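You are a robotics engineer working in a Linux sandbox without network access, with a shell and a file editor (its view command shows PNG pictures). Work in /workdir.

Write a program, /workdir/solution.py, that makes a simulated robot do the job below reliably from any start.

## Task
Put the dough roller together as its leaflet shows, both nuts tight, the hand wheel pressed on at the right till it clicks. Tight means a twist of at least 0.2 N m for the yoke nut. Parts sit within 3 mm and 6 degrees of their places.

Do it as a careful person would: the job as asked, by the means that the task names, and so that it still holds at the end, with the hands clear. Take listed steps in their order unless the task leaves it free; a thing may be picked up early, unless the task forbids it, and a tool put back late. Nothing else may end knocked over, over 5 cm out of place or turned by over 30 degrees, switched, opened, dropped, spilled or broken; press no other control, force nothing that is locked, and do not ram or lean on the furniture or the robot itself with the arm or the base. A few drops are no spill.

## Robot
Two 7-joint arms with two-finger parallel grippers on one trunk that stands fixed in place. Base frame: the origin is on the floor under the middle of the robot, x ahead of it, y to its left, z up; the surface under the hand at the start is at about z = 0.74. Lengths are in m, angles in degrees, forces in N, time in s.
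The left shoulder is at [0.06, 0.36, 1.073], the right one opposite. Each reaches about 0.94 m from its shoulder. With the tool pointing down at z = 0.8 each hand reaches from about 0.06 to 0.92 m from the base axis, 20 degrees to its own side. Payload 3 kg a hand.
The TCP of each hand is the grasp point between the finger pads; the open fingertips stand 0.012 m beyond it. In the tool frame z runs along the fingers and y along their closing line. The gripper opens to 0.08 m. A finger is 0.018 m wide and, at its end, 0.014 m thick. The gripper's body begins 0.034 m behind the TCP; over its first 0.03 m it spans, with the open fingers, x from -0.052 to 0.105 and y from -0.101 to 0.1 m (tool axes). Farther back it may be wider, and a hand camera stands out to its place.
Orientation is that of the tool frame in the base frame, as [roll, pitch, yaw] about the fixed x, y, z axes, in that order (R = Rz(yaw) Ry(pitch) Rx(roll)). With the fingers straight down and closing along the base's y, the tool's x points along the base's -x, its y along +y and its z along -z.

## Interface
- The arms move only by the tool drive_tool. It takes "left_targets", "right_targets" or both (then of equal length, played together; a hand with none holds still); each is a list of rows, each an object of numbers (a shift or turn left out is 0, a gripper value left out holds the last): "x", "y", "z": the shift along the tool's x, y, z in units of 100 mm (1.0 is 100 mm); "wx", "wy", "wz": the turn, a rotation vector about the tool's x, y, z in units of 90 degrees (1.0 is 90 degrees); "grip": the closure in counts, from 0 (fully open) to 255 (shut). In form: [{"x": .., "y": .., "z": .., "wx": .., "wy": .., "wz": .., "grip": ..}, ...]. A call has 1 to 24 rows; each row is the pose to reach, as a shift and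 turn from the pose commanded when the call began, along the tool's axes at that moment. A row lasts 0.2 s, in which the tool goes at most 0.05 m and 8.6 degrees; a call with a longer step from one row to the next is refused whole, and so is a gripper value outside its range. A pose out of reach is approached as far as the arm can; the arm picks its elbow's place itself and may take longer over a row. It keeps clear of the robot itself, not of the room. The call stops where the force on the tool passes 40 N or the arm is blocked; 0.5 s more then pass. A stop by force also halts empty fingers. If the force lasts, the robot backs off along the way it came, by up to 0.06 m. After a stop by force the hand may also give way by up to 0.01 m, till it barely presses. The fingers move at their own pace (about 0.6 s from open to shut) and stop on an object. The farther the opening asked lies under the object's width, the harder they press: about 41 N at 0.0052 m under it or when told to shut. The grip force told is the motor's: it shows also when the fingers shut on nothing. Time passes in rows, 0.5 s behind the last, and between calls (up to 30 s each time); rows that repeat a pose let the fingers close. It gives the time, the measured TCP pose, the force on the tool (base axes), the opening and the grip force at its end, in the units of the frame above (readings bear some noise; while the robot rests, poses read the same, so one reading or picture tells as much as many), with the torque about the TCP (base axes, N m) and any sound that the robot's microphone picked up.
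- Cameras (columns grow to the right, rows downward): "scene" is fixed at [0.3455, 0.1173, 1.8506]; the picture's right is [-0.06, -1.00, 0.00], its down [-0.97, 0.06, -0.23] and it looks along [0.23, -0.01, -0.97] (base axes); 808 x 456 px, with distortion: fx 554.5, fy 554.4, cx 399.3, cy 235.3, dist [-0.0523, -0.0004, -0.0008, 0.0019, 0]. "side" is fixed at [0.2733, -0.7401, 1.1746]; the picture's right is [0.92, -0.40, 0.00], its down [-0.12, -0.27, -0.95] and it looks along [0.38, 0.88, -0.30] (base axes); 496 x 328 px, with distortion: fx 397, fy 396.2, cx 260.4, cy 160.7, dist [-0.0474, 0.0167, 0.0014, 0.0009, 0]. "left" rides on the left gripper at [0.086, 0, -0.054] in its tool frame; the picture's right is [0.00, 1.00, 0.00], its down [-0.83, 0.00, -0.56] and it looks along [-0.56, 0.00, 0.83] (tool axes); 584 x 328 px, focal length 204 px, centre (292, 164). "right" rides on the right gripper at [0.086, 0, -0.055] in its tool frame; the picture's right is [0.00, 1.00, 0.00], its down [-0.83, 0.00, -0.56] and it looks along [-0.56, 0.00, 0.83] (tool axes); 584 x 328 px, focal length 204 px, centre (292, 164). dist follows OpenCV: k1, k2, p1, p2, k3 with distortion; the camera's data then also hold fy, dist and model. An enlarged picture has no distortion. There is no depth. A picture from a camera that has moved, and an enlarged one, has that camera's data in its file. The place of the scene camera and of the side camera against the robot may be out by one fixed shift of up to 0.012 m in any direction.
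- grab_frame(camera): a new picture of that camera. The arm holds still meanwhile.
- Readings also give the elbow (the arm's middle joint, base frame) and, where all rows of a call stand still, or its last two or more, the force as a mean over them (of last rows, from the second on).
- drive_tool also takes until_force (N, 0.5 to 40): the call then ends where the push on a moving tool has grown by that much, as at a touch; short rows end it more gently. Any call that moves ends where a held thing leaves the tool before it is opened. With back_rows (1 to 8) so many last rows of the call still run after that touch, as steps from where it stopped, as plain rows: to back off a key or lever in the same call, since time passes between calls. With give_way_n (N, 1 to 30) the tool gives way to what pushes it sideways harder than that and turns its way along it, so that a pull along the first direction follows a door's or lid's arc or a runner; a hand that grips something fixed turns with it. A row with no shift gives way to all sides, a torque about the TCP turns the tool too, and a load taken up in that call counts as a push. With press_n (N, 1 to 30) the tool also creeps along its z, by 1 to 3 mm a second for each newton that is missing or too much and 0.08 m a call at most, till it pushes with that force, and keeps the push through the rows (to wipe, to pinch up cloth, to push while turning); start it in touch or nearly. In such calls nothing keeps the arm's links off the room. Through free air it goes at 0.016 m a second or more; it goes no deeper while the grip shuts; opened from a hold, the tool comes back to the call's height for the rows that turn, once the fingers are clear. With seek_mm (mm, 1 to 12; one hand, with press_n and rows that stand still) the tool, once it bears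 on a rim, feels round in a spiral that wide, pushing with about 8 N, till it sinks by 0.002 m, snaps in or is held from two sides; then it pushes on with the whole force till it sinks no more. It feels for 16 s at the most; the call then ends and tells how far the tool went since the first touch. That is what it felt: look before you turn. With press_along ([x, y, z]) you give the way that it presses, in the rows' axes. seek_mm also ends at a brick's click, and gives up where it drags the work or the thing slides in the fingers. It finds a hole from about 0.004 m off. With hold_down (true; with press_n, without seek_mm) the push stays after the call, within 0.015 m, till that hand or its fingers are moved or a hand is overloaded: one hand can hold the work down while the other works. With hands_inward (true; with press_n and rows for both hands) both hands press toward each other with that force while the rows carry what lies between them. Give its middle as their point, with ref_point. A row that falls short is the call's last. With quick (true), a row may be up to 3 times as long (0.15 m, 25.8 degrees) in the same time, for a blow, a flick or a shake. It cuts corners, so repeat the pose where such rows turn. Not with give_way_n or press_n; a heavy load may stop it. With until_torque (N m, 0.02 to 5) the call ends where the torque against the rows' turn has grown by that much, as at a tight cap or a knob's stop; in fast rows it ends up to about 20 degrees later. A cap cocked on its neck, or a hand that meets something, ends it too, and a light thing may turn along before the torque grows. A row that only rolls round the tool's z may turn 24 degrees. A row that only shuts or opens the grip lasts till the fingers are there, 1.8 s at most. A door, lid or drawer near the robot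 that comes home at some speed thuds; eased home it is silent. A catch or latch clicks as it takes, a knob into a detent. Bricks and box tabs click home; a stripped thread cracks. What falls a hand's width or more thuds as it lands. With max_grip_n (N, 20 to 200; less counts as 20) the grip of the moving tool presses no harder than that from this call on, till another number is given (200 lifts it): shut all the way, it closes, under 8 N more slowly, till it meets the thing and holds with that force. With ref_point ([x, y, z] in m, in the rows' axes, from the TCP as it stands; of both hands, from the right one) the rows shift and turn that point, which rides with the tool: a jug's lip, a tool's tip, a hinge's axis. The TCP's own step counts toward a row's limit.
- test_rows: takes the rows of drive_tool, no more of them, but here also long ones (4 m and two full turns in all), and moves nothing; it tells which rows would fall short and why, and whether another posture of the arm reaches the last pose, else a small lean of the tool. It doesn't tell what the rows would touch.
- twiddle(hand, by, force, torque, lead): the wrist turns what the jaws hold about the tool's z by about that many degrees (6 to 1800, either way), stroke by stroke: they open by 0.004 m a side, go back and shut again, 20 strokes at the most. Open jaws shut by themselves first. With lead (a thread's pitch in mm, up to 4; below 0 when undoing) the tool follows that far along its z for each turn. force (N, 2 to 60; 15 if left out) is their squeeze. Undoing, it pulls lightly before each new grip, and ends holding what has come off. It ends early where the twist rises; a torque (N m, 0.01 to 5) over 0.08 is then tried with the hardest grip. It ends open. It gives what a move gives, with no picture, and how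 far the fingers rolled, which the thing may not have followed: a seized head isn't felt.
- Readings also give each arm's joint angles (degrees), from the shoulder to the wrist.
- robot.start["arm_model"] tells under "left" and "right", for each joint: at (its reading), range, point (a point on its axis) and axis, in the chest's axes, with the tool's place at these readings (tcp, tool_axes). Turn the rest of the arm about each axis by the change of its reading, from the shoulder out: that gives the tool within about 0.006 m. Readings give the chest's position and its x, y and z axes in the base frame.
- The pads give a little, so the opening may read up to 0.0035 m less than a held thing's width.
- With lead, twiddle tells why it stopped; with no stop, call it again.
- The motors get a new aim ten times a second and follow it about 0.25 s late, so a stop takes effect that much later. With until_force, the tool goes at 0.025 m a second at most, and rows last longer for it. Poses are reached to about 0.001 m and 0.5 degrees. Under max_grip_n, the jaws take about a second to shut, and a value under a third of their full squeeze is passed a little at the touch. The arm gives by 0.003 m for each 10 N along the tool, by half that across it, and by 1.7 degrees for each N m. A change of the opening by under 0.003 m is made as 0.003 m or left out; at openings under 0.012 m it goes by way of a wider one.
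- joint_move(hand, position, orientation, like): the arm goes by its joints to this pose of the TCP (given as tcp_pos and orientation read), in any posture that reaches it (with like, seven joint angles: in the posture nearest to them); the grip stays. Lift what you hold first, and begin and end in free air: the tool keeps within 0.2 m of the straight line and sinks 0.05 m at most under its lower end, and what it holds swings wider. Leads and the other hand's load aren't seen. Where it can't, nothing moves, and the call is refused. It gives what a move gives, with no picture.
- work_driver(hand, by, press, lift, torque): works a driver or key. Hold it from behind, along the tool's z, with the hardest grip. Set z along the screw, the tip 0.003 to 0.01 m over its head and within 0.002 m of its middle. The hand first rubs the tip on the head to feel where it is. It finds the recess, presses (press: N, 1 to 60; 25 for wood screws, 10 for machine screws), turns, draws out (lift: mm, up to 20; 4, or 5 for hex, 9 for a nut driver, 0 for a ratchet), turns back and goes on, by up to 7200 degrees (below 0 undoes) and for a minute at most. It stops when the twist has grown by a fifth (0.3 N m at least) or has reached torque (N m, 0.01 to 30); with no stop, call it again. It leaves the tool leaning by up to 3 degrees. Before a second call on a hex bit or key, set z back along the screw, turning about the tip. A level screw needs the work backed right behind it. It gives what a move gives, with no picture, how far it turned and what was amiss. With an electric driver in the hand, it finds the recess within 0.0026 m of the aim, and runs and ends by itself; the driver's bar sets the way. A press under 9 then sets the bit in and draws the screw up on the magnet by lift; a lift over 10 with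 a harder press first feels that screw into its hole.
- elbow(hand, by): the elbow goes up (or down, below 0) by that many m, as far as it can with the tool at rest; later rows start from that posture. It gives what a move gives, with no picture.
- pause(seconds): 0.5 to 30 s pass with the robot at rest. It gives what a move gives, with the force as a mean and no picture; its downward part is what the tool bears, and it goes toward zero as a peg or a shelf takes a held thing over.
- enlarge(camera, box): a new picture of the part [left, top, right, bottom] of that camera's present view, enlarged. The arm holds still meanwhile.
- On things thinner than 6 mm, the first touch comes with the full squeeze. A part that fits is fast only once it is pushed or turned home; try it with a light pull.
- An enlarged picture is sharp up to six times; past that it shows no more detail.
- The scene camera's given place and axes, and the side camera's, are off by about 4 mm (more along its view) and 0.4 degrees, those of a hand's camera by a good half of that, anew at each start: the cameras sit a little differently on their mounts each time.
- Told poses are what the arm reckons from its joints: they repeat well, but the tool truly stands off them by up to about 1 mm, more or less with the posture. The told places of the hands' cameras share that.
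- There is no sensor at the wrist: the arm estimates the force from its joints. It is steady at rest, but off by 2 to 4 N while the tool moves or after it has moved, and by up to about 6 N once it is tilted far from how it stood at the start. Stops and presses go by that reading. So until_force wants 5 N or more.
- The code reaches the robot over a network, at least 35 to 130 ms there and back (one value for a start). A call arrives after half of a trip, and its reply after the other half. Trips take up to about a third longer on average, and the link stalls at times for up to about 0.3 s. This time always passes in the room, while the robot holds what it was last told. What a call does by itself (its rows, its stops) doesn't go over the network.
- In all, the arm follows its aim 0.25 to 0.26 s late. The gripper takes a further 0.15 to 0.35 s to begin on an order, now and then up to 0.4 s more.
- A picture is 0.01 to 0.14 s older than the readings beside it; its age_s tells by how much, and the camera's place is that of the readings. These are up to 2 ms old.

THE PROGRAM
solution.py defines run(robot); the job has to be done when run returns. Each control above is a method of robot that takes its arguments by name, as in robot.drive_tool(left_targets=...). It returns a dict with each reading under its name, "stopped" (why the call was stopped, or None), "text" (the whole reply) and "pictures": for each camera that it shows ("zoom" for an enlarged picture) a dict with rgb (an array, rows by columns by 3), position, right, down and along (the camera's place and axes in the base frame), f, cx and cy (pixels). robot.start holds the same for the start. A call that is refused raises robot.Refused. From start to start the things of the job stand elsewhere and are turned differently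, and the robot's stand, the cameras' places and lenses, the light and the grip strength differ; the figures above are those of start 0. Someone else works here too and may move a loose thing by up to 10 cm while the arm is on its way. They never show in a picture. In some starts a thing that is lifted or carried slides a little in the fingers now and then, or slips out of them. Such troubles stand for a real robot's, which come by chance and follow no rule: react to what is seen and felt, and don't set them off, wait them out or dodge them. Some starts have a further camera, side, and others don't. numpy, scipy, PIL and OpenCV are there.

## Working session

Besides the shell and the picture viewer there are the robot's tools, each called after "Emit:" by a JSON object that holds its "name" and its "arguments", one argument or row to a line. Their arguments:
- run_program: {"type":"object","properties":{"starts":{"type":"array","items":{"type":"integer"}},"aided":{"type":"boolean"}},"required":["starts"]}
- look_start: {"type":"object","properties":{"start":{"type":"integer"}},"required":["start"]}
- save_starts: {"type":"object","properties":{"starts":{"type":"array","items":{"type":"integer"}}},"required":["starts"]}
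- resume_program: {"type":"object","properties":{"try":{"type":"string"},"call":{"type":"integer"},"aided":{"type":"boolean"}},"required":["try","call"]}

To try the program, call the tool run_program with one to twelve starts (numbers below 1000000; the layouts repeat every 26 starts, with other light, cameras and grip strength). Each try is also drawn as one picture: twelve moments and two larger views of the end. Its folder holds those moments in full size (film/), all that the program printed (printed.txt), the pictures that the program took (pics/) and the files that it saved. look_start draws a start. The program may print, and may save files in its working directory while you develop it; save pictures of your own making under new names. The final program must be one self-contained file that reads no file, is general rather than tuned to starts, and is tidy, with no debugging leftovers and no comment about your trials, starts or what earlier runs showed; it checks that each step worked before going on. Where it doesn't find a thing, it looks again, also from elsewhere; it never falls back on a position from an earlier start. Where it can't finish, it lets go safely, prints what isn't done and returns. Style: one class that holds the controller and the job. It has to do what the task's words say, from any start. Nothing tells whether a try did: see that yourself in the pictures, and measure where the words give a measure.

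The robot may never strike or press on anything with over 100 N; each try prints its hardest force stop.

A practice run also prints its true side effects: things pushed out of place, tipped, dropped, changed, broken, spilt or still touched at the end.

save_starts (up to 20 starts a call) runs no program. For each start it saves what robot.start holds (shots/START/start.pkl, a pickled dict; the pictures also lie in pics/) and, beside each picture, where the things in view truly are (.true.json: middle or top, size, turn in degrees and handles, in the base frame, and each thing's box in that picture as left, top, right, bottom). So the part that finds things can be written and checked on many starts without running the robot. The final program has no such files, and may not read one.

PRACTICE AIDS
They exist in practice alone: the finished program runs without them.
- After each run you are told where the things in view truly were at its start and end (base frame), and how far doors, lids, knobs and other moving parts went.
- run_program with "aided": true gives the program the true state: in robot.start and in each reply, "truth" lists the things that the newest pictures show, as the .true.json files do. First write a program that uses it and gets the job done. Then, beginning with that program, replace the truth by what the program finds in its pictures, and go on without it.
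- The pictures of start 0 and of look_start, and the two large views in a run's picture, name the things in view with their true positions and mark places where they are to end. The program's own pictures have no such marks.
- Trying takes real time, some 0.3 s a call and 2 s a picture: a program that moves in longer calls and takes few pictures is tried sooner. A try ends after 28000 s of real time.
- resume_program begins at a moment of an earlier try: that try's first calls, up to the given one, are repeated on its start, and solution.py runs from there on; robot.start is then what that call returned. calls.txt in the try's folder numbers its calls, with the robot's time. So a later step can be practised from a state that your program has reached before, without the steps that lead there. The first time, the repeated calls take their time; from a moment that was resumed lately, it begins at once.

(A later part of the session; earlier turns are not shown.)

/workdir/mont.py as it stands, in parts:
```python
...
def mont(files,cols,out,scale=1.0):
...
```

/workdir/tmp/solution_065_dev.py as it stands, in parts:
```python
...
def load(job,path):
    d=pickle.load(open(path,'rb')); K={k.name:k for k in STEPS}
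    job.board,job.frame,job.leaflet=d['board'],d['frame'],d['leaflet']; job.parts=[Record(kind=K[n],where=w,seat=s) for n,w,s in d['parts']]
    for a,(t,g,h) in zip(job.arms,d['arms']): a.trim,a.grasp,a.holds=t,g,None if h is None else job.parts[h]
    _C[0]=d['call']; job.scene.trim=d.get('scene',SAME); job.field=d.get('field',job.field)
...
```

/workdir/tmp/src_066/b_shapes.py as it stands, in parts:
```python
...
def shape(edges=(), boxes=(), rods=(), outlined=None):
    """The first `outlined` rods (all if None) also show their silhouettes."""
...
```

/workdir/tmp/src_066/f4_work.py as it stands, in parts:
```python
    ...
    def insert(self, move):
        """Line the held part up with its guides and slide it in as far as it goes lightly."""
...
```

```bash
cd /workdir; cat src/f2_find.py; cat mont.py; cat devlog.py | head -80
```

```text
    # -- finding things

    def calibrate(self, arm):
        """Find how a hand's camera sits on its mount, from the finger pads in its picture."""
        for backdrop in (None, *arm.perches[::3]):
            if backdrop is not None:
                self.travel(arm, backdrop)
            tool, pads = self.tool(arm), kind("pads", pad_shape(self.width(arm)))
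            picture = self.picture(arm, tool[:3, 3], 60)
            told, picture.fingers, sightings = picture.view, (), []
            for offset in product((-4, 0, 4), (-4, 0, 4), (-8, -4, 0, 4, 8)):
                picture.view = told @ shift(*offset)
                fit([picture], pads.shape, tool, np.zeros((6, 6)), (), (4, 2, 1, 0.5), (4, 4, 6, 0, 0, 0.3))
                sightings.append(Record(**vars(sighting([picture], pads, tool)), view=picture.view))
            best = max(sightings, key=lambda seen: seen.evidence)
            if best.share > (0.5 if backdrop is None else 0.35):
                arm.trim = inv(tool @ arm.mount) @ best.view
                return
        raise RuntimeError(f"the {arm.name} hand's camera does not show the fingers")

    def find_board(self):
        """The board's known size also tells how far off the scene camera is."""
        middle = self.board[:3, 3]
        for camera in self.outlooks(middle, 460):
            picture = self.picture(camera)
            told = picture.view
            guess = scan(picture, BOARD.shape, [self.board @ turn(Z, yaw) for yaw in range(-200, 20, 2)], 300, 6)[0][1]
            where = fit([picture], BOARD.shape, guess, np.diag((20, 20, 0, 0, 0, 3)), (), (20, 10, 5, 3),
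                        np.multiply((0, 0, 12, 0.4, 0.4, 0), camera is self.scene))
            if sighting([picture], BOARD, where).share > 0.35:
                camera.trim = camera.trim @ inv(told) @ picture.view
                self.board = self.frame = where @ turn(Z, 0 if where[:2, 1] @ where[:2, 3] > 0 else 180)
                self.field = list(product(range(-420, 421, 60), range(-180, 221, 50), [0]))
                self.leaflet = LEAFLET_ZONE, self.board @ shift(0, BOARD_SIZE[1] / 2 + 5, -BOARD_SIZE[2])
                return
        raise RuntimeError("the board with the parts was not found")

    def find_frame(self):
        """Find the frame where it was, or else anywhere on the board."""
        for camera in self.outlooks(self.frame[:3, 3]):
            picture = self.picture(camera, self.frame[:3, 3], 260)
            guesses = [self.frame @ turn(Z, yaw) for yaw in range(0, 180, 4)]
            match = scan(picture, FRAME.shape, guesses, 220, 3, [self.leaflet])[0]
            guesses = distinct([match, (0, self.frame)], 2, 15, 4)
            seen = likeliest([self.measure_frame(camera, guess) for guess in guesses])
            if seen.share > 0.3:
                self.frame = seen.where
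                return
        raise RuntimeError("the frame was not found")

    def measure_frame(self, camera, guess):
        """Fit the frame, with what is already on it, near a guessed pose."""
        picture = self.picture(camera, apply(guess, (0, 0, 60)), 150)
        slack = (4, 0 if camera is self.scene else 2, 0, 3)
        sightings = []
        for flip in HALF_TURN:
            guesses = [guess @ flip @ turn(Z, yaw) for yaw in range(-4, 5, 2)]
            rough = scan(picture, FRAME.shape, guesses, 25, 1.5)[0][1]
            seated = [(body, rough @ seat) for body, seat in self.fitted()]
            sightings.append(refit([picture], FRAME, [rough], slack, seated, (4, 2, 1, 0.8)))
        return min(sightings, key=lambda seen: gap(seen.where, self.frame)[1]) if seated else likeliest(sightings)

    def align_scene(self):
        """Correct the scene camera by where a hand's camera sees the frame."""
        for arm in islice(self.viewpoints(apply(self.frame, (0, 0, 65)), 270), 4):
            before, close = self.frame, self.measure_frame(arm, self.frame)
            self.find_frame()
            if close.share > 0.4 and np.less(gap(before, self.frame), (2, 1)).all() and gap(before, close.where)[1] < 3:
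                change = close.where @ inv(self.frame)
                self.scene.trim = inv(self.scene.mount) @ change @ self.scene.mount @ self.scene.trim
                self.frame, self.board = close.where, change @ self.board
                self.leaflet = self.leaflet[0], change @ self.leaflet[1]
                return
        raise RuntimeError("no hand's camera could see the frame")

    def find_leaflet(self):
        """The leaflet is only in the way; while it is not found, the hands keep off all its ground."""
        guesses = [self.leaflet[1] @ shift(x, y) @ turn(Z, yaw)
                   for x, y, yaw in product((0, -40, 40, -80, 80, -120, 120), (30, 10, 50), range(-14, 15, 2))]
        others, sightings = [(BOARD.shape, self.board), *self.bodies()], []
        for camera in self.outlooks(apply(self.board, (0, 130, 50))):
            picture = self.picture(camera, apply(self.board, (0, 260, 100)), 320)
            for guess in distinct(scan(picture, LEAFLET.shape, guesses, 22, 3, others), 12, 15, 4):
                sightings.append(refit([picture], LEAFLET, [guess], (10, 0, 0, 2), others, (8, 4, 3)))
            best = max(sightings, key=lambda seen: seen.share)
            if best.share > 0.33:
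                break
        if best.share > 0.25:
            self.leaflet = leaflet_shape(8), best.where

    def level_at(self, place):
        """The height of what a part lying there rests on."""
        local = apply(inv(self.frame), place)
        if (abs(local[:2]) < BASE_CORNER[:2]).all():
            boxes = np.vstack([solids(*body) for body in [(FRAME.shape, SAME), *self.fitted()]]) - local
            low, high = boxes.min(1), boxes.max(1)
            under = (low[:, :2] < 8).all(1) & (high[:, :2] > -8).all(1) & (high[:, 2] < 0)
            return self.frame[2, 3] + (high[under, 2] + local[2]).max(initial=BASE_CORNER[2])
        local = apply(inv(self.board), place)
        if any((abs(local - RACKS[roller.name]) < (20, 8, 8)).all() for roller in (DRIVE, PRESSURE)):
            return self.board[2, 3] + 2
        return self.board[2, 3] - (0 if (abs(local[:2]) < BOARD_SIZE[:2] / 2 + 2).all() else BOARD_SIZE[2])

    def missing(self, what):
        """How many parts of a kind have still to be found."""
        return len(what.seats) - sum(item.kind is what for item in self.parts)

    def leads(self, what, pictures, places, reach):
        """Yield rough poses in which a part of this kind may be, the likeliest first."""
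        if what.name in RACKS:
            yield self.board @ pose(RACKS[what.name])
        known = [(TOWERS, self.frame), (CHOCKS, self.board), self.leaflet, *self.bodies()[1:]]
        grain, matches = max(1.5, what.shape.radius / 30), []
        for picture, place in zip(pictures, places):
            others = known if place[2] < self.frame[2, 3] + SLOT_Z else ()
            if others and what.shape.radius < 30:
                matches += busy_spots(picture, place + Z * 15, reach, others)
            else:
                matches += scan(picture, what.shape, lyings(what, place, place[2], grain), reach, grain, others)
        yield from distinct(sorted(matches, key=lambda match: -match[0]), 8 + 2 * len(pictures), 20, 360)

    def search(self, camera, places, reach):
        """Look round these places for the parts that are missing, the large ones first."""
        pictures = [self.picture(camera, place, reach + 60) for place in places]
        for what in filter(self.missing, BY_SIZE):
            sightings = []
            for rough in self.leads(what, pictures, places, reach):
                picture = self.picture(camera, rough[:3, 3], what.shape.radius + 30)
                seen = recognise(picture, what, rough, self.level_at, self.sight_blocks())
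                if convincing(picture, seen) and not self.spoken_for(seen, sightings):
                    sightings.append(seen)
                if sum(seen.share > 0.45 or seen.evidence > 60 for seen in sightings) == self.missing(what):
                    break
            sightings.sort(key=lambda seen: -seen.share)
            self.parts += [part(what, seen.where) for seen in sightings[:self.missing(what)]]

    def spoken_for(self, seen, sightings):
        """Whether a place is taken by another part, or was found empty from close by."""
        place = seen.where[:3, 3]
        bodies = [*self.bodies()[1:], *((other.kind.shape, other.where) for other in sightings)]
        taken = any(norm(place - where[:3, 3]) < 15 or touches(body, apply(inv(where), [place]), 3)
                    for body, where in bodies)
        return taken or any(what is seen.kind and norm(place - spot) < 5 for what, spot in self.mirages)

    def find_parts(self):
        """Search the board and the table round it; if need be from close by, and at last on top of the frame."""
        places = apply(self.board, list(product(range(-375, 376, 250), (-95, 140), [0])))
        self.clear_view()
        self.search(self.scene, places, 175)
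        tops = [apply(self.frame, (x, 0, z)) for z in (PIN_Z, POST_Z) for x in (-SLOT_X, SLOT_X)]
        for place, reach in [*((place, 160) for place in places), *((place, 80) for place in tops)]:
            if not any(map(self.missing, STEPS)):
                return
            for arm in islice(self.viewpoints(place, 170 + reach), 1):
                self.search(arm, [place], reach)

import cv2,sys,numpy as np
def mont(files,cols,out,scale=1.0):
    ims=[cv2.imread(f) if isinstance(f,str) else f for f in files]
    if scale!=1: ims=[cv2.resize(i,None,fx=scale,fy=scale,interpolation=cv2.INTER_AREA if scale<1 else cv2.INTER_CUBIC) for i in ims]
    h=max(i.shape[0] for i in ims); w=max(i.shape[1] for i in ims)
    rows=(len(ims)+cols-1)//cols
    M=np.zeros((rows*h,cols*w,3),np.uint8)
    for k,i in enumerate(ims):
        M[k//cols*h:k//cols*h+i.shape[0],k%cols*w:k%cols*w+i.shape[1]]=i
    cv2.imwrite(out,M)
if __name__=='__main__':
    mont(sys.argv[4:],int(sys.argv[2]),sys.argv[1],float(sys.argv[3]))
import pickle, time, traceback, warnings
warnings.filterwarnings('ignore',message='Gimbal')
np.set_printoptions(precision=2,suppress=True,linewidth=220)
_LOG=open('log.txt','w'); _N=[0]; _J=[None]; _D=[0]; _C=[0]
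def log(*a): print(*a,file=_LOG); _LOG.flush()
def brief(T): return '(%.1f %.1f %.1f | %s)'%(*T[:3,3],' '.join('%.1f'%a for a in Rotation.from_matrix(T[:3,:3]).as_euler('xyz',degrees=True)))
def draw(pic,items,others=()):
    im=pic.rgb[...,::-1].copy()
    for k,(body,where) in enumerate(items):
        _,px,_,_=edge_pixels(pic,body,where,[*others,*pic.fingers])
        for u,v in px:
            if 0<=u<im.shape[1]-1 and 0<=v<im.shape[0]-1: im[int(round(v)),int(round(u))]=[(0,255,0),(255,255,0),(255,0,255)][k%3]
    return im
_refit=refit; QUIET=[0]; _STACK=['']
_SH={id(k.shape):k.name for k in [FRAME,*STEPS]}; _SH[id(CHOCKS)]='chocks'
def refit(pictures,what,guesses,slack,others=(),*a,**k):
    r=_refit(pictures,what,guesses,slack,others,*a,**k)
    if not QUIET[0] and _STACK[-1] not in('search','recognise'):
        _N[0]+=1; w=r.where
        log(' '*_D[0]+'  fit%03d p%d %s %.2f/%.0f %s d'%(_N[0],getattr(pictures[0],'n',0),what.name,r.share,r.evidence,brief(w)),step_of(inv(guesses[0])@w),'n%d'%len(guesses))
        pickle.dump(dict(pics=[getattr(p,'n',0) for p in pictures],what=what.name,guesses=guesses,slack=slack,others=[(_SH.get(id(b)),T) for b,T in others],where=w),open('fit%03d.pkl'%_N[0],'wb'))
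    return r
_recognise=recognise
def recognise(picture,what,rough,level_at,others):
    _STACK.append('recognise'); r=_recognise(picture,what,rough,level_at,others); _STACK.pop()
    if not QUIET[0]:
        _N[0]+=1; log(' '*_D[0]+'  rec%03d p%d %s %.2f/%.0f %s'%(_N[0],getattr(picture,'n',0),what.name,r.share,r.evidence,brief(r.where)))
        pickle.dump(dict(pics=[getattr(picture,'n',0)],what=what.name,guesses=[rough],slack=FLAT,others=[(_SH.get(id(b)),T) for b,T in others],where=r.where),open('fit%03d.pkl'%_N[0],'wb'))
    return r
_picture=DoughRollerJob.picture
def _p(self,camera,*a,**k):
    p=_picture(self,camera,*a,**k); p.n=_C[0]
    if not QUIET[0]: pickle.dump(dict(png=cv2.imencode('.jpg',p.rgb,[cv2.IMWRITE_JPEG_QUALITY,95])[1],view=p.view,f=p.f,centre=p.centre,hand=None if camera is self.scene else (self.width(camera),self.tool(camera))),open('p%04d.pkl'%p.n,'wb'))
    return p
DoughRollerJob.picture=_p
def _short(x):
    if isinstance(x,np.ndarray): return brief(x) if x.shape==(4,4) else str(x)
    if isinstance(x,Record):
        if hasattr(x,'goal'): return '<move %s %s cost %.1f lift %.1f w %.0f/%.0f grasp %s to %s>'%(x.item.kind.name,x.arm.name,x.cost,x.lift,x.width,getattr(x,'opening',0),brief(x.grasp),brief(x.goal) if x.seat is None else 'S'+brief(x.seat))
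        if hasattr(x,'kind'): return '<%s %s>'%(x.kind.name,brief(x.where))
        return getattr(x,'name','rec')
    if isinstance(x,(list,tuple)): return '['+', '.join(map(_short,x[:3]))+(' ..%d'%len(x) if len(x)>3 else '')+']'
    return '%.2f'%x if isinstance(x,float) else str(x)
EVENTS=[]
def _trace(name,entry=True,args=True):
    f=getattr(DoughRollerJob,name)
    def g(self,*a,**k):
        _J[0]=self
        if name=='plan' and not QUIET[0]: dump(self,'state%04d.pkl'%_C[0])
        if entry: log(' '*_D[0]+'> %s #%d t%.0f'%(name,_C[0],self.reading['time']),*(map(_short,a) if args else ()))
        _D[0]+=1; t=time.process_time(); _STACK.append(name)
        try: r=f(self,*a,**k)
        finally: _D[0]-=1; _STACK.pop()
        if r is False or name=='review' or (name=='plan' and r is None): EVENTS.append('%s#%d'%(name,_C[0]))
        if (entry and r is not True and r is not None) or r is False or name=='plan': log(' '*_D[0]+'< %s'%name,'FAILED' if r is False else _short(r),'cpu %.1f'%(time.process_time()-t),*([] if entry else map(_short,a)))
        return r
    setattr(DoughRollerJob,name,g)
_call=DoughRollerJob.call
def _logged(self,control,**k):
    _C[0]+=1; r=_call(self,control,**k)
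    extra=[l for l in r['text'].split('\n') if l and not l.startswith(('stops so far','hardest press','left_','right_','chest','time','left joints','right joints','every row','stopped'))] if control not in('enlarge','grab_frame') else []
    h=k.get('hand') or ('left' if 'left_targets' in k else 'right')
    if extra or r.get('stopped'): log(' '*_D[0]+'  !',_C[0],control,h,(r.get('stopped') or '')[:110],' / '.join(extra)[:200])
    if control in('drive_tool','pause') and (len(k)>1 or _STACK[-1] in('screw','start_thread') or control!='drive_tool' or 'grip' in k[h+'_targets'][0] or _STACK[-1]=='press'):
        log(' '*_D[0]+'  .',_C[0],k.get('until_force',''),brief(tool_of(r,h)),'F',r[h+'_wrist_force'],'T',r[h+'_torque'],'w %.1f'%(r[h+'_width']*1000),k.get('until_torque',''),*([np.round(r[h+'_joint angles']).astype(int)] if _STACK[-1] in('screw','start_thread') else []))
    return r
DoughRollerJob.call=_logged
for _n in 'calibrate find_board find_leaflet find_frame align_scene find_parts plan plan_held locate review withdraw'.split(): _trace(_n)
for _n in 'take insert sight start_thread screw press push_hub check_seat set_down search confirm fell_in'.split(): _trace(_n,True,False)
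for _n in 'travel'.split(): _trace(_n,False)
_feel=DoughRollerJob.feel
def _f(self,arm,goal,*a,**k):
    r=_feel(self,arm,goal,*a,**k); log(' '*_D[0]+'  feel left %.1f'%r,self.frame[:3,:3].T@(goal-self.tool(arm))[:3,3],wrist_check(self,arm)); return r
START=[None]
def wrist_check(job,arm):
    st=START[0]; m=st['arm_model'][arm.name]; T=SAME; c=np.array(st['chest position'])*1000
    for k,(p,a,q0,q1) in enumerate(zip(m['point'],m['axis'],m['at'],job.reading[arm.name+'_joint angles'])):
        p=np.array(p)*1000+c
        if k==5: W,A=apply(T,p),T[:3,:3]@a
        T=T@pose(p)@turn(a,q1-q0)@pose(-p)
```

```bash
cd /workdir/runs/066_start110/pics; python3 - <<'E'
import json,glob,cv2,numpy as np,re
fs=sorted(glob.glob('*_zoom.json'),key=lambda f:int(f.split('_')[0]))
print(open(fs[-1]).read()[:700])
rows=[]
for f in fs:
    n=int(f.split('_')[0])
    if n<690: continue
    j=json.load(open(f)); p=np.array(j['position'])
    if p[2]<1.7: rows.append(n); print(n,np.round(p,3),np.round(j['along'],2))
ims=[]
for n in rows[-16:]:
    im=cv2.imread('%03d_zoom.png'%n); im=cv2.resize(im,(400,int(400*im.shape[0]/im.shape[1])))[:330]
    cv2.putText(im,str(n),(5,22),0,0.8,(0,255,0),2); ims.append(im)
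import sys; sys.path.insert(0,'/workdir')
from mont import mont
mont(ims,4,'/workdir/tmp/m110.png')
E
```

```text
{"position": [0.4659, 0.5426, 0.9796], "right": [0.9651, -0.2618, -0.0014], "down": [-0.216, -0.7993, 0.5607], "along": [-0.148, -0.5409, -0.828], "f": 452.9, "cx": 293.1, "cy": 168.4, "age_s": 0.106}
724 [0.312 0.334 1.032] [ 0.14  0.35 -0.93]
732 [0.276 0.56  0.916] [ 0.31 -0.   -0.95]
740 [0.464 0.387 0.987] [-0.01  0.32 -0.95]
741 [0.464 0.387 0.987] [-0.01  0.32 -0.95]
744 [0.465 0.387 0.941] [-0.01  0.32 -0.95]
745 [0.465 0.387 0.941] [-0.01  0.32 -0.95]
751 [0.466 0.386 0.996] [-0.01  0.31 -0.95]
801 [0.16  0.759 1.024] [ 0.56  0.   -0.83]
802 [0.16  0.759 1.024] [ 0.56  0.   -0.83]
803 [0.16  0.759 1.024] [ 0.56  0.   -0.83]
804 [0.16  0.759 1.024] [ 0.56  0.   -0.83]
805 [0.16  0.759 1.024] [ 0.56  0.   -0.83]
806 [0.16  0.759 1.024] [ 0.56  0.   -0.83]
807 [0.16  0.759 1.024] [ 0.56  0.   -0.83]
808 [0.16  0.759 1.024] [ 0.56  0.   -0.83]
809 [0.16  0.759 1.024] [ 0.56  0.   -0.83]
810 [0.16  0.759 1.024] [ 0.56  0.   -0.83]
811 [0.16  0.759 1.024] [ 0.56  0.   -0.83]
815 [0.395 0.759 1.024] [ 0.56  0.   -0.83]
816 [0.395 0.76  1.024] [ 0.57  0.   -0.82]
817 [0.395 0.76  1.024] [ 0.57  0.   -0.82]
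818 [0.395 0.76  1.024] [ 0.57  0.   -0.82]
819 [0.395 0.76  1.024] [ 0.57  0.   -0.82]
820 [0.395 0.76  1.024] [ 0.57  0.   -0.82]
821 [0.395 0.76  1.024] [ 0.57  0.   -0.82]
822 [0.395 0.76  1.024] [ 0.57  0.   -0.82]
823 [0.395 0.76  1.024] [ 0.57  0.   -0.82]
824 [0.395 0.76  1.024] [ 0.57  0.   -0.82]
825 [0.395 0.76  1.024] [ 0.57  0.   -0.82]
830 [0.438 0.668 1.025] [-0.28 -0.49 -0.83]
831 [0.438 0.668 1.024] [-0.28 -0.49 -0.83]
832 [0.438 0.668 1.024] [-0.28 -0.49 -0.83]
833 [0.438 0.668 1.024] [-0.28 -0.49 -0.83]
834 [0.438 0.668 1.024] [-0.28 -0.49 -0.83]
835 [0.438 0.668 1.024] [-0.28 -0.49 -0.83]
836 [0.438 0.668 1.024] [-0.28 -0.49 -0.83]
837 [0.438 0.668 1.024] [-0.28 -0.49 -0.83]
838 [0.438 0.668 1.024] [-0.28 -0.49 -0.83]
839 [0.438 0.668 1.024] [-0.28 -0.49 -0.83]
840 [0.438 0.668 1.024] [-0.28 -0.49 -0.83]
846 [0.396 0.509 1.024] [ 0.56  0.   -0.83]
847 [0.396 0.51  1.024] [ 0.56  0.   -0.83]
848 [0.396 0.51  1.024] [ 0.56  0.   -0.83]
849 [0.396 0.51  1.024] [ 0.56  0.   -0.83]
850 [0.396 0.51  1.024] [ 0.56  0.   -0.83]
851 [0.396 0.51  1.024] [ 0.56  0.   -0.83]
852 [0.396 0.51  1.024] [ 0.56  0.   -0.83]
853 [0.396 0.51  1.024] [ 0.56  0.   -0.83]
854 [0.396 0.51  1.024] [ 0.56  0.   -0.83]
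855 [0.396 0.51  1.024] [ 0.56  0.   -0.83]
857 [0.396 0.51  1.024] [ 0.56  0.   -0.83]
879 [0.388 0.298 1.003] [ 0.15  0.55 -0.82]
927 [0.161 0.759 1.024] [ 0.56 -0.   -0.83]
928 [0.16  0.759 1.024] [ 0.56 -0.   -0.83]
929 [0.16  0.759 1.024] [ 0.56 -0.   -0.83]
930 [0.16  0.759 1.024] [ 0.56 -0.   -0.83]
931 [0.16  0.759 1.024] [ 0.56 -0.   -0.83]
932 [0.16  0.759 1.024] [ 0.56 -0.   -0.83]
933 [0.16  0.759 1.024] [ 0.56 -0.   -0.83]
934 [0.16  0.759 1.024] [ 0.56 -0.   -0.83]
935 [0.16  0.759 1.024] [ 0.56 -0.   -0.83]
936 [0.16  0.759 1.024] [ 0.56 -0.   -0.83]
937 [0.16  0.759 1.024] [ 0.56 -0.   -0.83]
941 [0.395 0.76  1.023] [ 0.56 -0.   -0.83]
942 [0.395 0.76  1.024] [ 0.56 -0.   -0.83]
943 [0.395 0.76  1.024] [ 0.56 -0.   -0.83]
944 [0.395 0.76  1.024] [ 0.56 -0.   -0.83]
945 [0.395 0.76  1.024] [ 0.56 -0.   -0.83]
946 [0.395 0.76  1.024] [ 0.56 -0.   -0.83]
947 [0.395 0.76  1.024] [ 0.56 -0.   -0.83]
948 [0.395 0.76  1.024] [ 0.56 -0.   -0.83]
949 [0.395 0.76  1.024] [ 0.56 -0.   -0.83]
950 [0.395 0.76  1.024] [ 0.56 -0.   -0.83]
951 [0.395 0.76  1.024] [ 0.56 -0.   -0.83]
956 [0.438 0.668 1.024] [-0.28 -0.48 -0.83]
957 [0.438 0.668 1.024] [-0.28 -0.49 -0.83]
958 [0.438 0.668 1.024] [-0.28 -0.49 -0.83]
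959 [0.438 0.668 1.024] [-0.28 -0.49 -0.83]
960 [0.438 0.668 1.024] [-0.28 -0.49 -0.83]
961 [0.438 0.668 1.024] [-0.28 -0.49 -0.83]
962 [0.438 0.668 1.024] [-0.28 -0.49 -0.83]
963 [0.438 0.668 1.024] [-0.28 -0.49 -0.83]
964 [0.438 0.668 1.024] [-0.28 -0.49 -0.83]
965 [0.438 0.668 1.024] [-0.28 -0.49 -0.83]
966 [0.438 0.668 1.024] [-0.28 -0.49 -0.83]
970 [0.466 0.543 0.98 ] [-0.15 -0.54 -0.83]
```

View /workdir/tmp/m110.png

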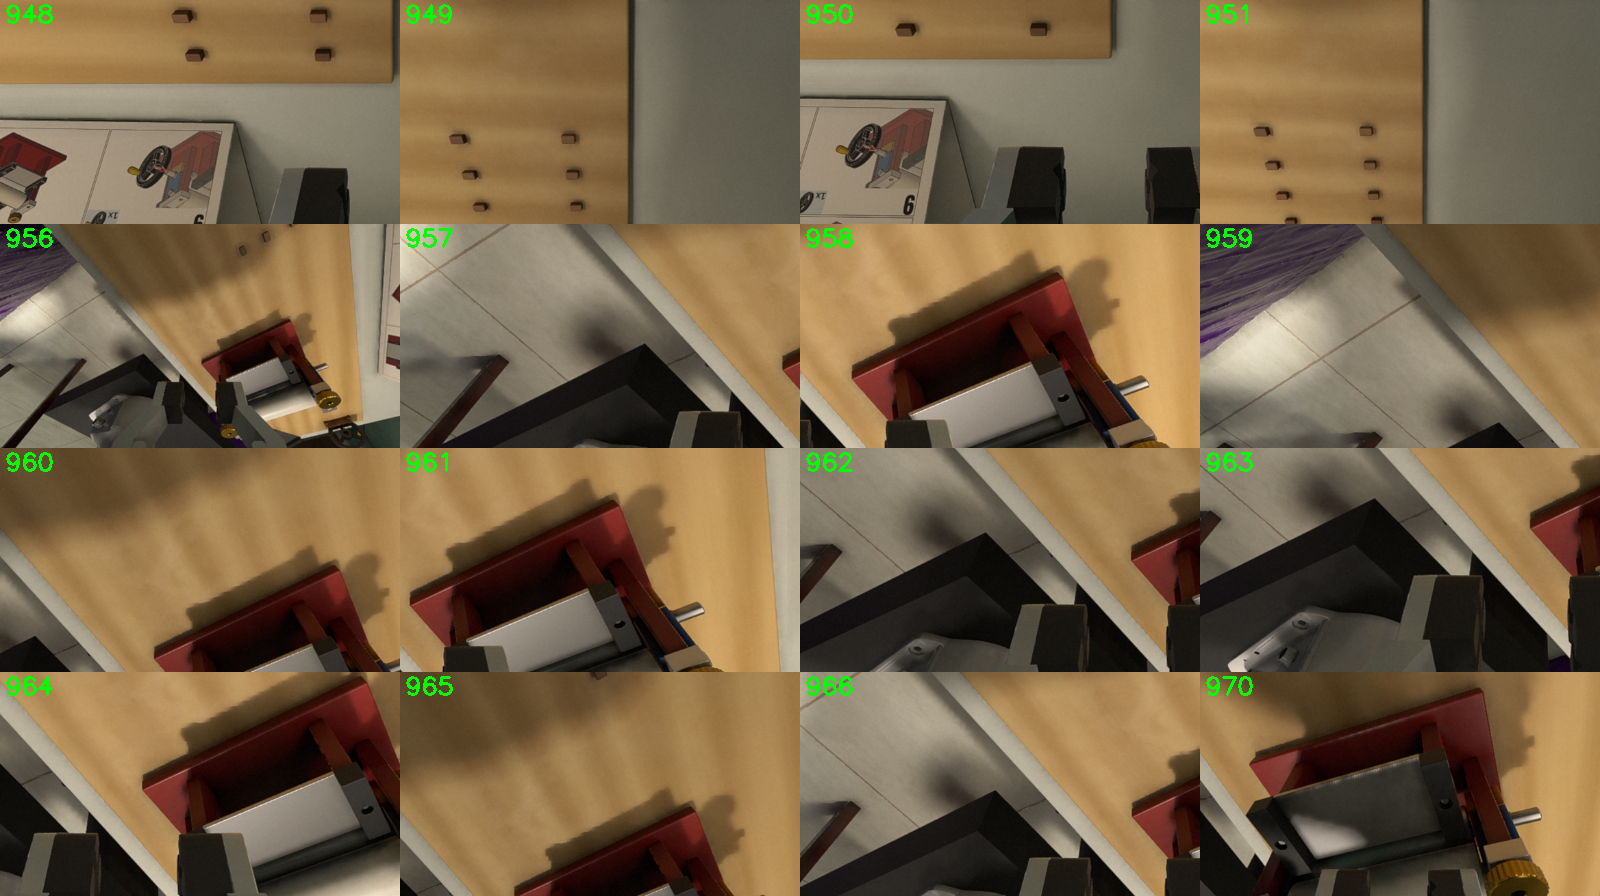

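```bash
cd /workdir; sed -n 100,262p src/c_vision.py; sed -n 1,224p src/f1_robot.py | grep -n -A32 "def picture\|def viewpoints\|def sight_blocks\|def clear_view" | cut -c1-150 | sed 's/^[0-9]*[-:]//' | head -130
```

```text
def sighting(pictures, what, where, others=()):
    """How well the pictures bear out a pose.

    share: the part of its edges that shows, in the direction or on the side where least does.
    evidence: the edges that show less those that are missing, and yellow paint where it belongs.
    Edges that fall together count once.
    """
    rows, paint_seen = [np.zeros((0, 5))], 0
    for picture in pictures:
        if what.yellow:
            painted = edge_pixels(picture, what.yellow, where, [*others, *picture.fingers])[0]
            paint_seen += yellow_match(picture, painted)
        found = probe(picture, what.shape, where, others, 1.5)
        if found:
            leeway = max(0.35, 0.9 * found.grain)
            marks = (found.weights * np.exp(-0.5 * (found.offsets / leeway) ** 2)).max(1)
            weights = 1 / KDTree(found.pixels).query_ball_point(found.pixels, 0.7 / found.grain, return_length=True)
            sides = heading((found.pixels - np.average(found.pixels, 0, weights)).T)
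            rows.append(np.c_[marks, weights, sides, found.normals])
    rows = np.vstack(rows)
    (marks, weights, sides), normals = rows[:, :3].T, rows[:, 3:]
    by_direction = eigvalsh(normals.T * weights * marks @ normals, normals.T * weights @ normals + 5 * np.eye(2))[0]
    sectors = weights * (abs(wrap(sides - np.arange(0, 360, 45)[:, None])) < 60)
    by_side = ((sectors @ marks + 1) / (sectors.sum(1) + 3)).min()
    return Record(kind=what, where=where, share=min(by_direction, 1.8 * by_side),
                  evidence=weights @ (marks - 0.3) + 0.6 * paint_seen)


def likeliest(sightings):
    """The sighting with most evidence; the first one wins a close race."""
    return max(sightings, key=lambda seen: seen.evidence + 4 * (seen is sightings[0]))


def clearly_better(first, second):
    """The first sighting, unless the second has clearly more evidence."""
    return second if second.evidence > first.evidence + 0.15 * abs(first.evidence) + 5 else first


def edge_rows(picture, found, where):
    """How the edges move in the picture with the body (six columns) and with the camera (six)."""
    slant = ((found.pixels - picture.centre) * found.normals).sum(1) / picture.f
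    local = np.c_[found.normals, -slant]
    world = local @ picture.view[:3, :3].T
    arms = apply(inv(picture.view), found.points)
    return np.c_[world, np.radians(np.cross(found.points - where[:3, 3], world)),
                 -local, -np.radians(np.cross(arms, local))]


def fit(pictures, body, where, slack, others=(), reaches=(3, 1.5, 0.8), camera_slack=(0,) * 6):
    """Move a body till its edges lie on those in the pictures.

    The columns of `slack` are the shifts and turns that it may well make. With `camera_slack` the
    camera may move on its mount too, and the pictures' views are corrected.
    """
    spread = block_diag(slack, np.diag(camera_slack))
    moved = np.zeros(12)
    for reach in reaches:
        probes = [(picture, probe(picture, body, where, others, reach)) for picture in pictures]
        probes = [(edge_rows(picture, found, where) @ spread, found) for picture, found in probes if found]
        step = np.zeros(12)
        for share in np.geomspace(0.5, 0.17, 7):
            normal, pull = np.eye(12), -moved
            for rows, found in probes:
                width = max(share * reach, 0.7 * found.grain, 0.15)
                near = found.weights * np.exp(-0.5 * ((found.offsets - (rows @ step)[:, None]) / width) ** 2)
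                total = near.sum(1)
                weight = total / (total + 0.15) / (0.5 + 1.5 * found.grain) ** 2
                normal = normal + rows.T @ (rows * weight[:, None])
                pull = pull + rows.T @ (weight * (near * found.offsets).sum(1) / (total + 1e-9))
            step = np.linalg.solve(normal, pull)
        moved = moved + step
        step = spread @ step
        where = pose(where[:3, 3] + step[:3], turn(step[3:6], 1.0)[:3, :3] @ where[:3, :3])
        for picture in pictures if np.any(camera_slack) else ():
            picture.view = picture.view @ motion(step[6:])
    return where


def paint(image, points, value):
    cv2.fillConvexPoly(image, cv2.convexHull(np.round(np.clip(points, -1e4, 1e4)).astype(np.int32)), float(value))


def lens(picture):
    """The matrix from a direction in the base frame to a pixel."""
    return np.c_[picture.f * AXES[:, :2], (*picture.centre, 1)] @ picture.view[:3, :3].T


def plan_view(picture, middle, size, grain, others):
    """The picture's edges as if the camera looked straight down, with the other bodies left out."""
    eye = picture.view[:3, 3]
    plan = Record(view=pose(eye, DOWN[:3, :3]), f=(eye[2] - middle[2]) / grain, centre=np.zeros(2))
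    plan.centre = size / 2 - project(plan, middle)[0]
    warp = lens(plan) @ inv(lens(picture))
    rgb = cv2.GaussianBlur(picture.rgb, (0, 0), 0.35 * grain * picture.f / norm(middle - eye))
    free = cv2.warpPerspective(np.ones(rgb.shape[:2], np.uint8), warp, (size, size))
    free = cv2.erode(free, np.ones((5, 5)))
    for box in (box for body in (*others, *picture.fingers) for box in solids(*body)):
        if box[:, 2].max() < eye[2]:
            paint(free, project(plan, box)[0], 0)
    plan.field = edge_field(cv2.warpPerspective(rgb, warp, (size, size))) * cv2.erode(free, np.ones((3, 3)))
    return plan


def peaks(image, count):
    """The highest local maxima: (value, pixel)."""
    rows, columns = np.nonzero(image == cv2.dilate(image, np.ones((3, 3))))
    order = np.argsort(-image[rows, columns])[:count]
    return zip(image[rows, columns][order], np.c_[columns, rows][order])


def scan(picture, body, guesses, reach, grain, others=()):
    """Slide each guessed pose up to `reach` mm over the picture; give (match, pose), the best first."""
    span = int(reach / grain) + 1
    size = fft.next_fast_len(int(2.5 * body.radius / grain) + 2 * span + 8)
    plan = plan_view(picture, guesses[0][:3, 3], size, grain, others)
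    spectrum = fft.fft2(plan.field)
    results = []
    for guess in guesses:
        _, pixels, _, normals = edge_pixels(plan, body, guess)
        cells = np.round(pixels).astype(int) % size
        template = np.zeros((size, size), np.complex64)
        rarity = 1 / dot(normals @ (normals.T @ normals), normals)
        template[cells[:, 1], cells[:, 0]] = (normals @ (1, 1j)) ** 2 * rarity
        match = fft.ifft2(spectrum * fft.fft2(template).conj()).real
        match = np.roll(match, span, (0, 1))[:2 * span + 1, :2 * span + 1]
        for value, pixel in peaks(match / (abs(template).sum() + 20 * rarity.mean()), 3):
            place = on_level(plan, project(plan, guess[:3, 3])[0] + pixel - span, guess[2, 3])
            results.append((value, pose(place, guess[:3, :3])))
    return sorted(results, key=lambda result: -result[0])


def busy_spots(picture, middle, reach, others):
    """Places where edges of all directions crowd together, as on a small part: (strength, pose)."""
    plan = plan_view(picture, middle, int(2 * reach), 1.0, others)
    busy = gaussian_filter(abs(plan.field), 11) - abs(gaussian_filter(plan.field, 11))
    return [(value, pose(on_level(plan, pixel, middle[2]))) for value, pixel in peaks(busy, 12)]


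def distinct(matches, count, distance, angle=17):
    """The poses of the first matches that differ by this distance or angle."""
    poses = []
    for _, where in matches:
        if len(poses) < count and not any(np.less(gap(where, other), (distance, angle)).all() for other in poses):
            poses.append(where)
    return poses


def refit(pictures, what, guesses, slack, others=(), reaches=(3, 1.5, 0.8), axes=AXES):
    """Fit a kind of thing from each guess.

    `slack` is for shifts across and along the last of the axes, and for turns likewise.
    """
    sightings = []
    for guess in guesses:
        spread = block_diag(axes, axes) * np.repeat(slack, (2, 1, 2, 1))
        if what.spin is not None:
            axis = guess[:3, :3] @ what.spin
            spread[3:] -= np.outer(axis, axis @ spread[3:])
        sightings.append(sighting(pictures, what, fit(pictures, what.shape, guess, spread, others, reaches), others))
    return likeliest(sightings)


    def sight_blocks(self, *without):
        """What may hide a part from a camera."""
        return [(CHOCKS, self.board), *self.bodies(*without)]

    def ground(self, *without):
        """The height map of the table with all that stands on it."""
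        fixed = [(BOARD.shape, self.board), self.leaflet]
        return height_map(self.board[:3, 3], self.board[2, 3] - BOARD_SIZE[2], fixed + self.bodies(*without))

    def carried(self, arm):
        """Points on the hand and on what it holds, in the tool frame."""
        points = hand_points(self.width(arm))
        if arm.holds:
            points = np.vstack([points, apply(inv(arm.grasp), skin([arm.holds.kind.shape.bounds], 6.5))])
        return points

    def go(self, arm, goal):
        """Take the tool over everything toward a pose, as far as it gets."""
        if gap(self.tool(arm), goal)[0] > 30:
            self.unwind(arm)
            self.fly(arm, route(arm, self.tool(arm), goal, self.ground(), self.carried(arm)))

    def make_way(self, arm):
        """Get one arm ready to move, and send the other home."""
        for other in self.arms:
            if other is not arm:
                self.go(other, other.home)
        self.unwind(arm)

    def travel(self, arm, goal, opening=None):
        """Take the tool over everything to a pose in free air; False if it cannot get there."""
        self.make_way(arm)
        points = np.vstack([self.carried(arm), hand_points(self.width(arm) if opening is None else opening)])
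-
    def picture(self, camera, point=None, radius=None):
        """A picture from the scene camera or from a hand's, enlarged round a point if one is given."""
        carrier = SAME if camera is self.scene else self.tool(camera)
        pixel = half = camera.size / 2
        if point is not None:
            local = apply(inv(carrier @ camera.mount @ camera.trim), point)
            slant = local[:2] / max(local[2], 1)
            half = np.clip(camera.f * radius / max(local[2], 1), camera.size / 12, half)
            pixel = camera.centre + camera.f * slant * (1 + camera.barrel * slant @ slant)
            pixel = np.clip(pixel, half, camera.size - half)
        box = [int(value) for value in np.round([*(pixel - half), *(pixel + half)])]
        data = self.call("enlarge", camera=camera.name, box=box)["pictures"]["zoom"]
        fingers = [] if camera is self.scene else [(finger_shape(self.width(camera)), carrier), (HOUSING, carrier)]
        return picture_of(data, camera.trim, fingers)

    def clear_view(self):
        """Perch the hands where they hide least of the board from the scene camera."""
        points = apply(self.board, self.field)
        for arm in sorted(self.arms, key=lambda arm: -gap(self.tool(arm), arm.home)[0]):
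            hiding = [shade(arm, tool, self.scene.mount[:3, 3], points) for tool in arm.perches]
            self.go(arm, arm.perches[np.argmin(hiding + 0.004 * np.arange(len(hiding)))])

    def viewpoints(self, point, distance):
        """Bring one hand's camera after another to bear on a point, each time from a new side."""
        attitudes = np.array([turn(Z, yaw) @ turn(Y, lean) @ DOWN
                              for yaw, lean in product(range(0, 360, 15), (-12, 0, 14))])
        cameras = attitudes @ self.arms[0].mount
        tools = np.array([pose(point - camera[:3, 2] * distance - camera[:3, 3]) for camera in cameras]) @ attitudes
        ground, points = self.ground(), hand_points(80)
        blocked = [0 if headroom(ground, apply(tool, points))[-1] > 25 else np.inf for tool in tools]
        costs = np.array([strain(arm, tools, ground) + blocked + (np.inf if arm.holds else 0) for arm in self.arms])
        while np.isfinite(costs.min()):
            side, index = np.unravel_index(costs.argmin(), costs.shape)
            likeness = np.exp(-(norm(cameras[:, :3, 2] - cameras[index, :3, 2], axis=1) / 0.5) ** 2)
            costs = np.where(likeness > 0.85, np.inf, costs + 8 * likeness + (np.arange(2) != side)[:, None] * 4)
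            if self.travel(self.arms[side], tools[index]):
                yield self.arms[side]

    def outlooks(self, point, distance=300):
        """Cameras that see a point: first the scene camera, then the hands' from some sides."""
        self.clear_view()
        return chain([self.scene], islice(self.viewpoints(point, distance), 3))
```

```bash
cd /workdir/runs/066_start110/pics; python3 - <<'E'
import json,glob,cv2,numpy as np,sys
sys.path.insert(0,'/workdir')
from mont import mont
fs=sorted(glob.glob('*_zoom.json'),key=lambda f:int(f.split('_')[0]))
P=np.array([.376,.033,.759]); sel=[]
for f in fs:
    n=int(f.split('_')[0]); j=json.load(open(f)); d=P-j['position']
    z=d@j['along']
    if z<=0: continue
    u=j['cx']+j['f']*(d@j['right'])/z; v=j['cy']+j['f']*(d@j['down'])/z
    im=cv2.imread(f.replace('json','png')); h,w=im.shape[:2]
    if .2*w<u<.8*w and .2*h<v<.8*h and j['f']/z>900: sel.append((n,round(j['f']/z),round(j['position'][2],2)))
print(sel)
ims=[]
for n,_,_ in sel[:6]+sel[-10:]:
    im=cv2.imread('%03d_zoom.png'%n); im=cv2.resize(im,(400,int(400*im.shape[0]/im.shape[1])))[:260]
    cv2.putText(im,str(n),(5,22),0,0.8,(0,255,0),2); ims.append(im)
mont(ims,4,'/workdir/tmp/m110.png')
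E
cd /workdir; sed -n 150,275p src/d_parts.py
```

```text
[(41, 964, 2.14), (43, 954, 2.14), (210, 2959, 0.92), (214, 3420, 0.94), (764, 964, 2.14), (766, 954, 2.14), (871, 964, 2.14), (873, 954, 2.14), (890, 964, 2.14), (892, 954, 2.14)]
           tilts=TIPPING, entry=STUD_Z - PILLAR_Z - YOKE_H,
           swing=[turn(Z, -FIRST_TURN * share) for share in (0, 0.5, 1)], stop=8.8, spin=Z)
CHUTE = kind("chute", chute_shape(), [shift(0, y, POST_Z + CHUTE_H / 2) for y in (-POST_Y, POST_Y)], chute_grasps(),
             alike=HALF_TURN, twins=[turn(X, 180)], entry=POST_PIN_Z - POST_Z, fall=3)
WHEEL = kind("hand wheel", wheel_shape(), [shift(STUB_START - HUB_X, 0, DRIVE_Z)], wheel_grasps(),
             alike=[turn(X, side + angle) for side in (0, 180) for angle in range(-30, 31, 5)],
             rests=[SAME, turn(Y, -90)],
             twins=[flip @ turn(X, angle) for flip in HALF_TURN for angle in range(0, 360, 9)],
             entry=STUB_END - STUB_START, way=X, swing=[shift(x) for x in (0, 12, 24)], stop=10, yellow=handle_shape())

STEPS = [BEARING, DRIVE, SPACER, PRESSURE, YOKE, NUT, CHUTE, WHEEL]
BY_SIZE = [DRIVE, PRESSURE, CHUTE, WHEEL, YOKE, SPACER, BEARING, NUT]
# Where the board's chocks and cradle hold a part, in the board's own frame.
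RACKS = {DRIVE.name: (-275, 120, 20), PRESSURE.name: (-275, 50, 20), WHEEL.name: (336, 101, 40)}


def part(what, where):
    """A part on the table; `seat` is its pose on the frame once it is there."""
    return Record(kind=what, where=where, seat=None)


def height_range(body, where):
    """The lowest and highest z of a body."""
    heights = [apply(where, corners(box))[:, 2] for box in body.boxes]
    for start, axis, radius, length in body.rods:
        ends = apply(where, [start, start + length * AXES[axis]])[:, 2]
        swell = radius * np.sqrt(excess(1, where[2, axis] ** 2))
        heights += [ends - swell, ends + swell]
    heights = np.concatenate(heights)
    return heights.min(), heights.max()


def resting(body, axes, place, level):
    """The pose with these axes at this place that just touches a level surface."""
    where = pose((*place[:2], 0), axes[:3, :3])
    return shift(z=level - height_range(body, where)[0]) @ where


def misturn(what, where):
    """The angle by which a part lying so has to be tipped to be the right way up."""
    return np.degrees(np.arccos(np.clip(max((where @ alike)[2, 2] for alike in what.alike), -1, 1)))


def rest_of(what, where):
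    """The way of lying that a pose is nearest to."""
    return max(what.rests, key=lambda rest: rest[2, :3] @ where[2, :3])


def better_rests(what, where):
    """The ways of lying that are clearly nearer to the right way up."""
    return [rest for rest in what.rests if misturn(what, rest) < misturn(what, where) - 45]


def onward_grasps(what, rest):
    """Some grasps with which a part lying so can be taken and laid down the right way up, or nearer to it."""
    def clears(axes):
        return lowest(resting(what.shape, axes, (0, 0), 0) @ what.grasps.tools) > 1
    goals = [clears(tilt @ better) for better in better_rests(what, rest) or [rest] for tilt, _ in what.tilts]
    return thinned(what.grasps.tools[clears(rest) & np.any(goals, axis=0)], 12)


def settled(what, where, level):
    """How a part that is let go in this pose comes to lie on a level surface; the wheel is only ever parked."""
    if what is WHEEL:
        return where
    rest = rest_of(what, where)
    return resting(what.shape, turn(Z, heading((where @ inv(rest))[:2, 0])) @ rest, where[:2, 3], level)


def lyings(what, place, level, grain, tips=(SAME,)):
    """The ways in which a part can lie at a place, leaving out those that look alike."""
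    faces = {tuple(abs(rest[2, :3]).round()): rest for rest in reversed(what.rests)}.values()
    yaws = np.arange(0, 180, np.degrees(3 * grain / what.shape.radius))
    return [resting(what.shape, tip @ turn(Z, yaw) @ face, place, level)
            for tip, face, yaw in product(tips, faces, yaws) if not (yaw and what.spin is Z and face is SAME)]


def grounded(picture, what, where, level_at):
    """Slide a pose along the line of sight till the part rests on what is under it."""
    if what.spin is X:
        where = where @ turn(X, -np.degrees(np.arctan2(where[2, 1], where[2, 2])))
    height = resting(what.shape, where, where[:2, 3], level_at(where[:3, 3]))[2, 3]
    return pose(on_level(picture, project(picture, where[:3, 3])[0], height), where[:3, :3])


def best_twin(pictures, seen, slack, others):
    """Decide between a sighting and the turns of it that look much the same."""
    twins = [sighting(pictures, seen.kind, seen.where @ twin, others) for twin in seen.kind.twins]
    guesses = [twin.where for twin in sorted(twins, key=lambda twin: -twin.evidence)[:2]]
    return refit(pictures, seen.kind, [seen.where, *guesses], slack, others, (1.5, 0.8))


def afar(picture, where):
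    """From so far off, height and tilt can hardly be told."""
    return norm(picture.view[:3, 3] - where[:3, 3]) > 600


def lies_flat(what, where):
    return rest_of(what, where)[2, :3] @ where[2, :3] > 0.998


def recognise(picture, what, rough, level_at, others):
    """Work out how a part lies, flat or else tipped, that is thought to be near a rough pose."""
    grain, place, far, sightings = max(0.9, what.shape.radius / 45), rough[:3, 3], afar(picture, rough), []
    for tips, slack in (([SAME], PLANAR if far else FLAT), (TIPS, LOOSE)):
        matches = scan(picture, what.shape, lyings(what, place, level_at(place), grain, tips), 20, grain)
        guesses = [grounded(picture, what, guess, level_at) for guess in (rough, *distinct(matches, 8, 2.5))]
        sightings.append(best_twin([picture], refit([picture], what, guesses, slack, others), slack, others))
        if sightings[0].share > (0.2 if far and what.shape.radius > 50 else 0.6):
            break
    seen = clearly_better(sightings[0], sightings[-1])
    if far:
        seen.where = grounded(picture, what, seen.where, level_at)
    return seen


def convincing(picture, seen):
    """Enough of the part shows, only spacers are blue, and the drive roller has its stub."""
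    if seen.kind is DRIVE:
        return seen.share > 0.27 and seen.evidence > max(40, sighting([picture], PRESSURE, seen.where).evidence)
    if seen.share < (0.22 if seen.evidence > 80 else 0.36):
        return False
    rim = edge_pixels(picture, seen.kind.shape, seen.where)[0]
    red, _, blue = np.median(colours(picture, 0.7 * rim + 0.3 * seen.where[:3, 3]), axis=0)
    return seen.kind not in (BEARING, SPACER) or (blue > red) == (seen.kind is SPACER)
```

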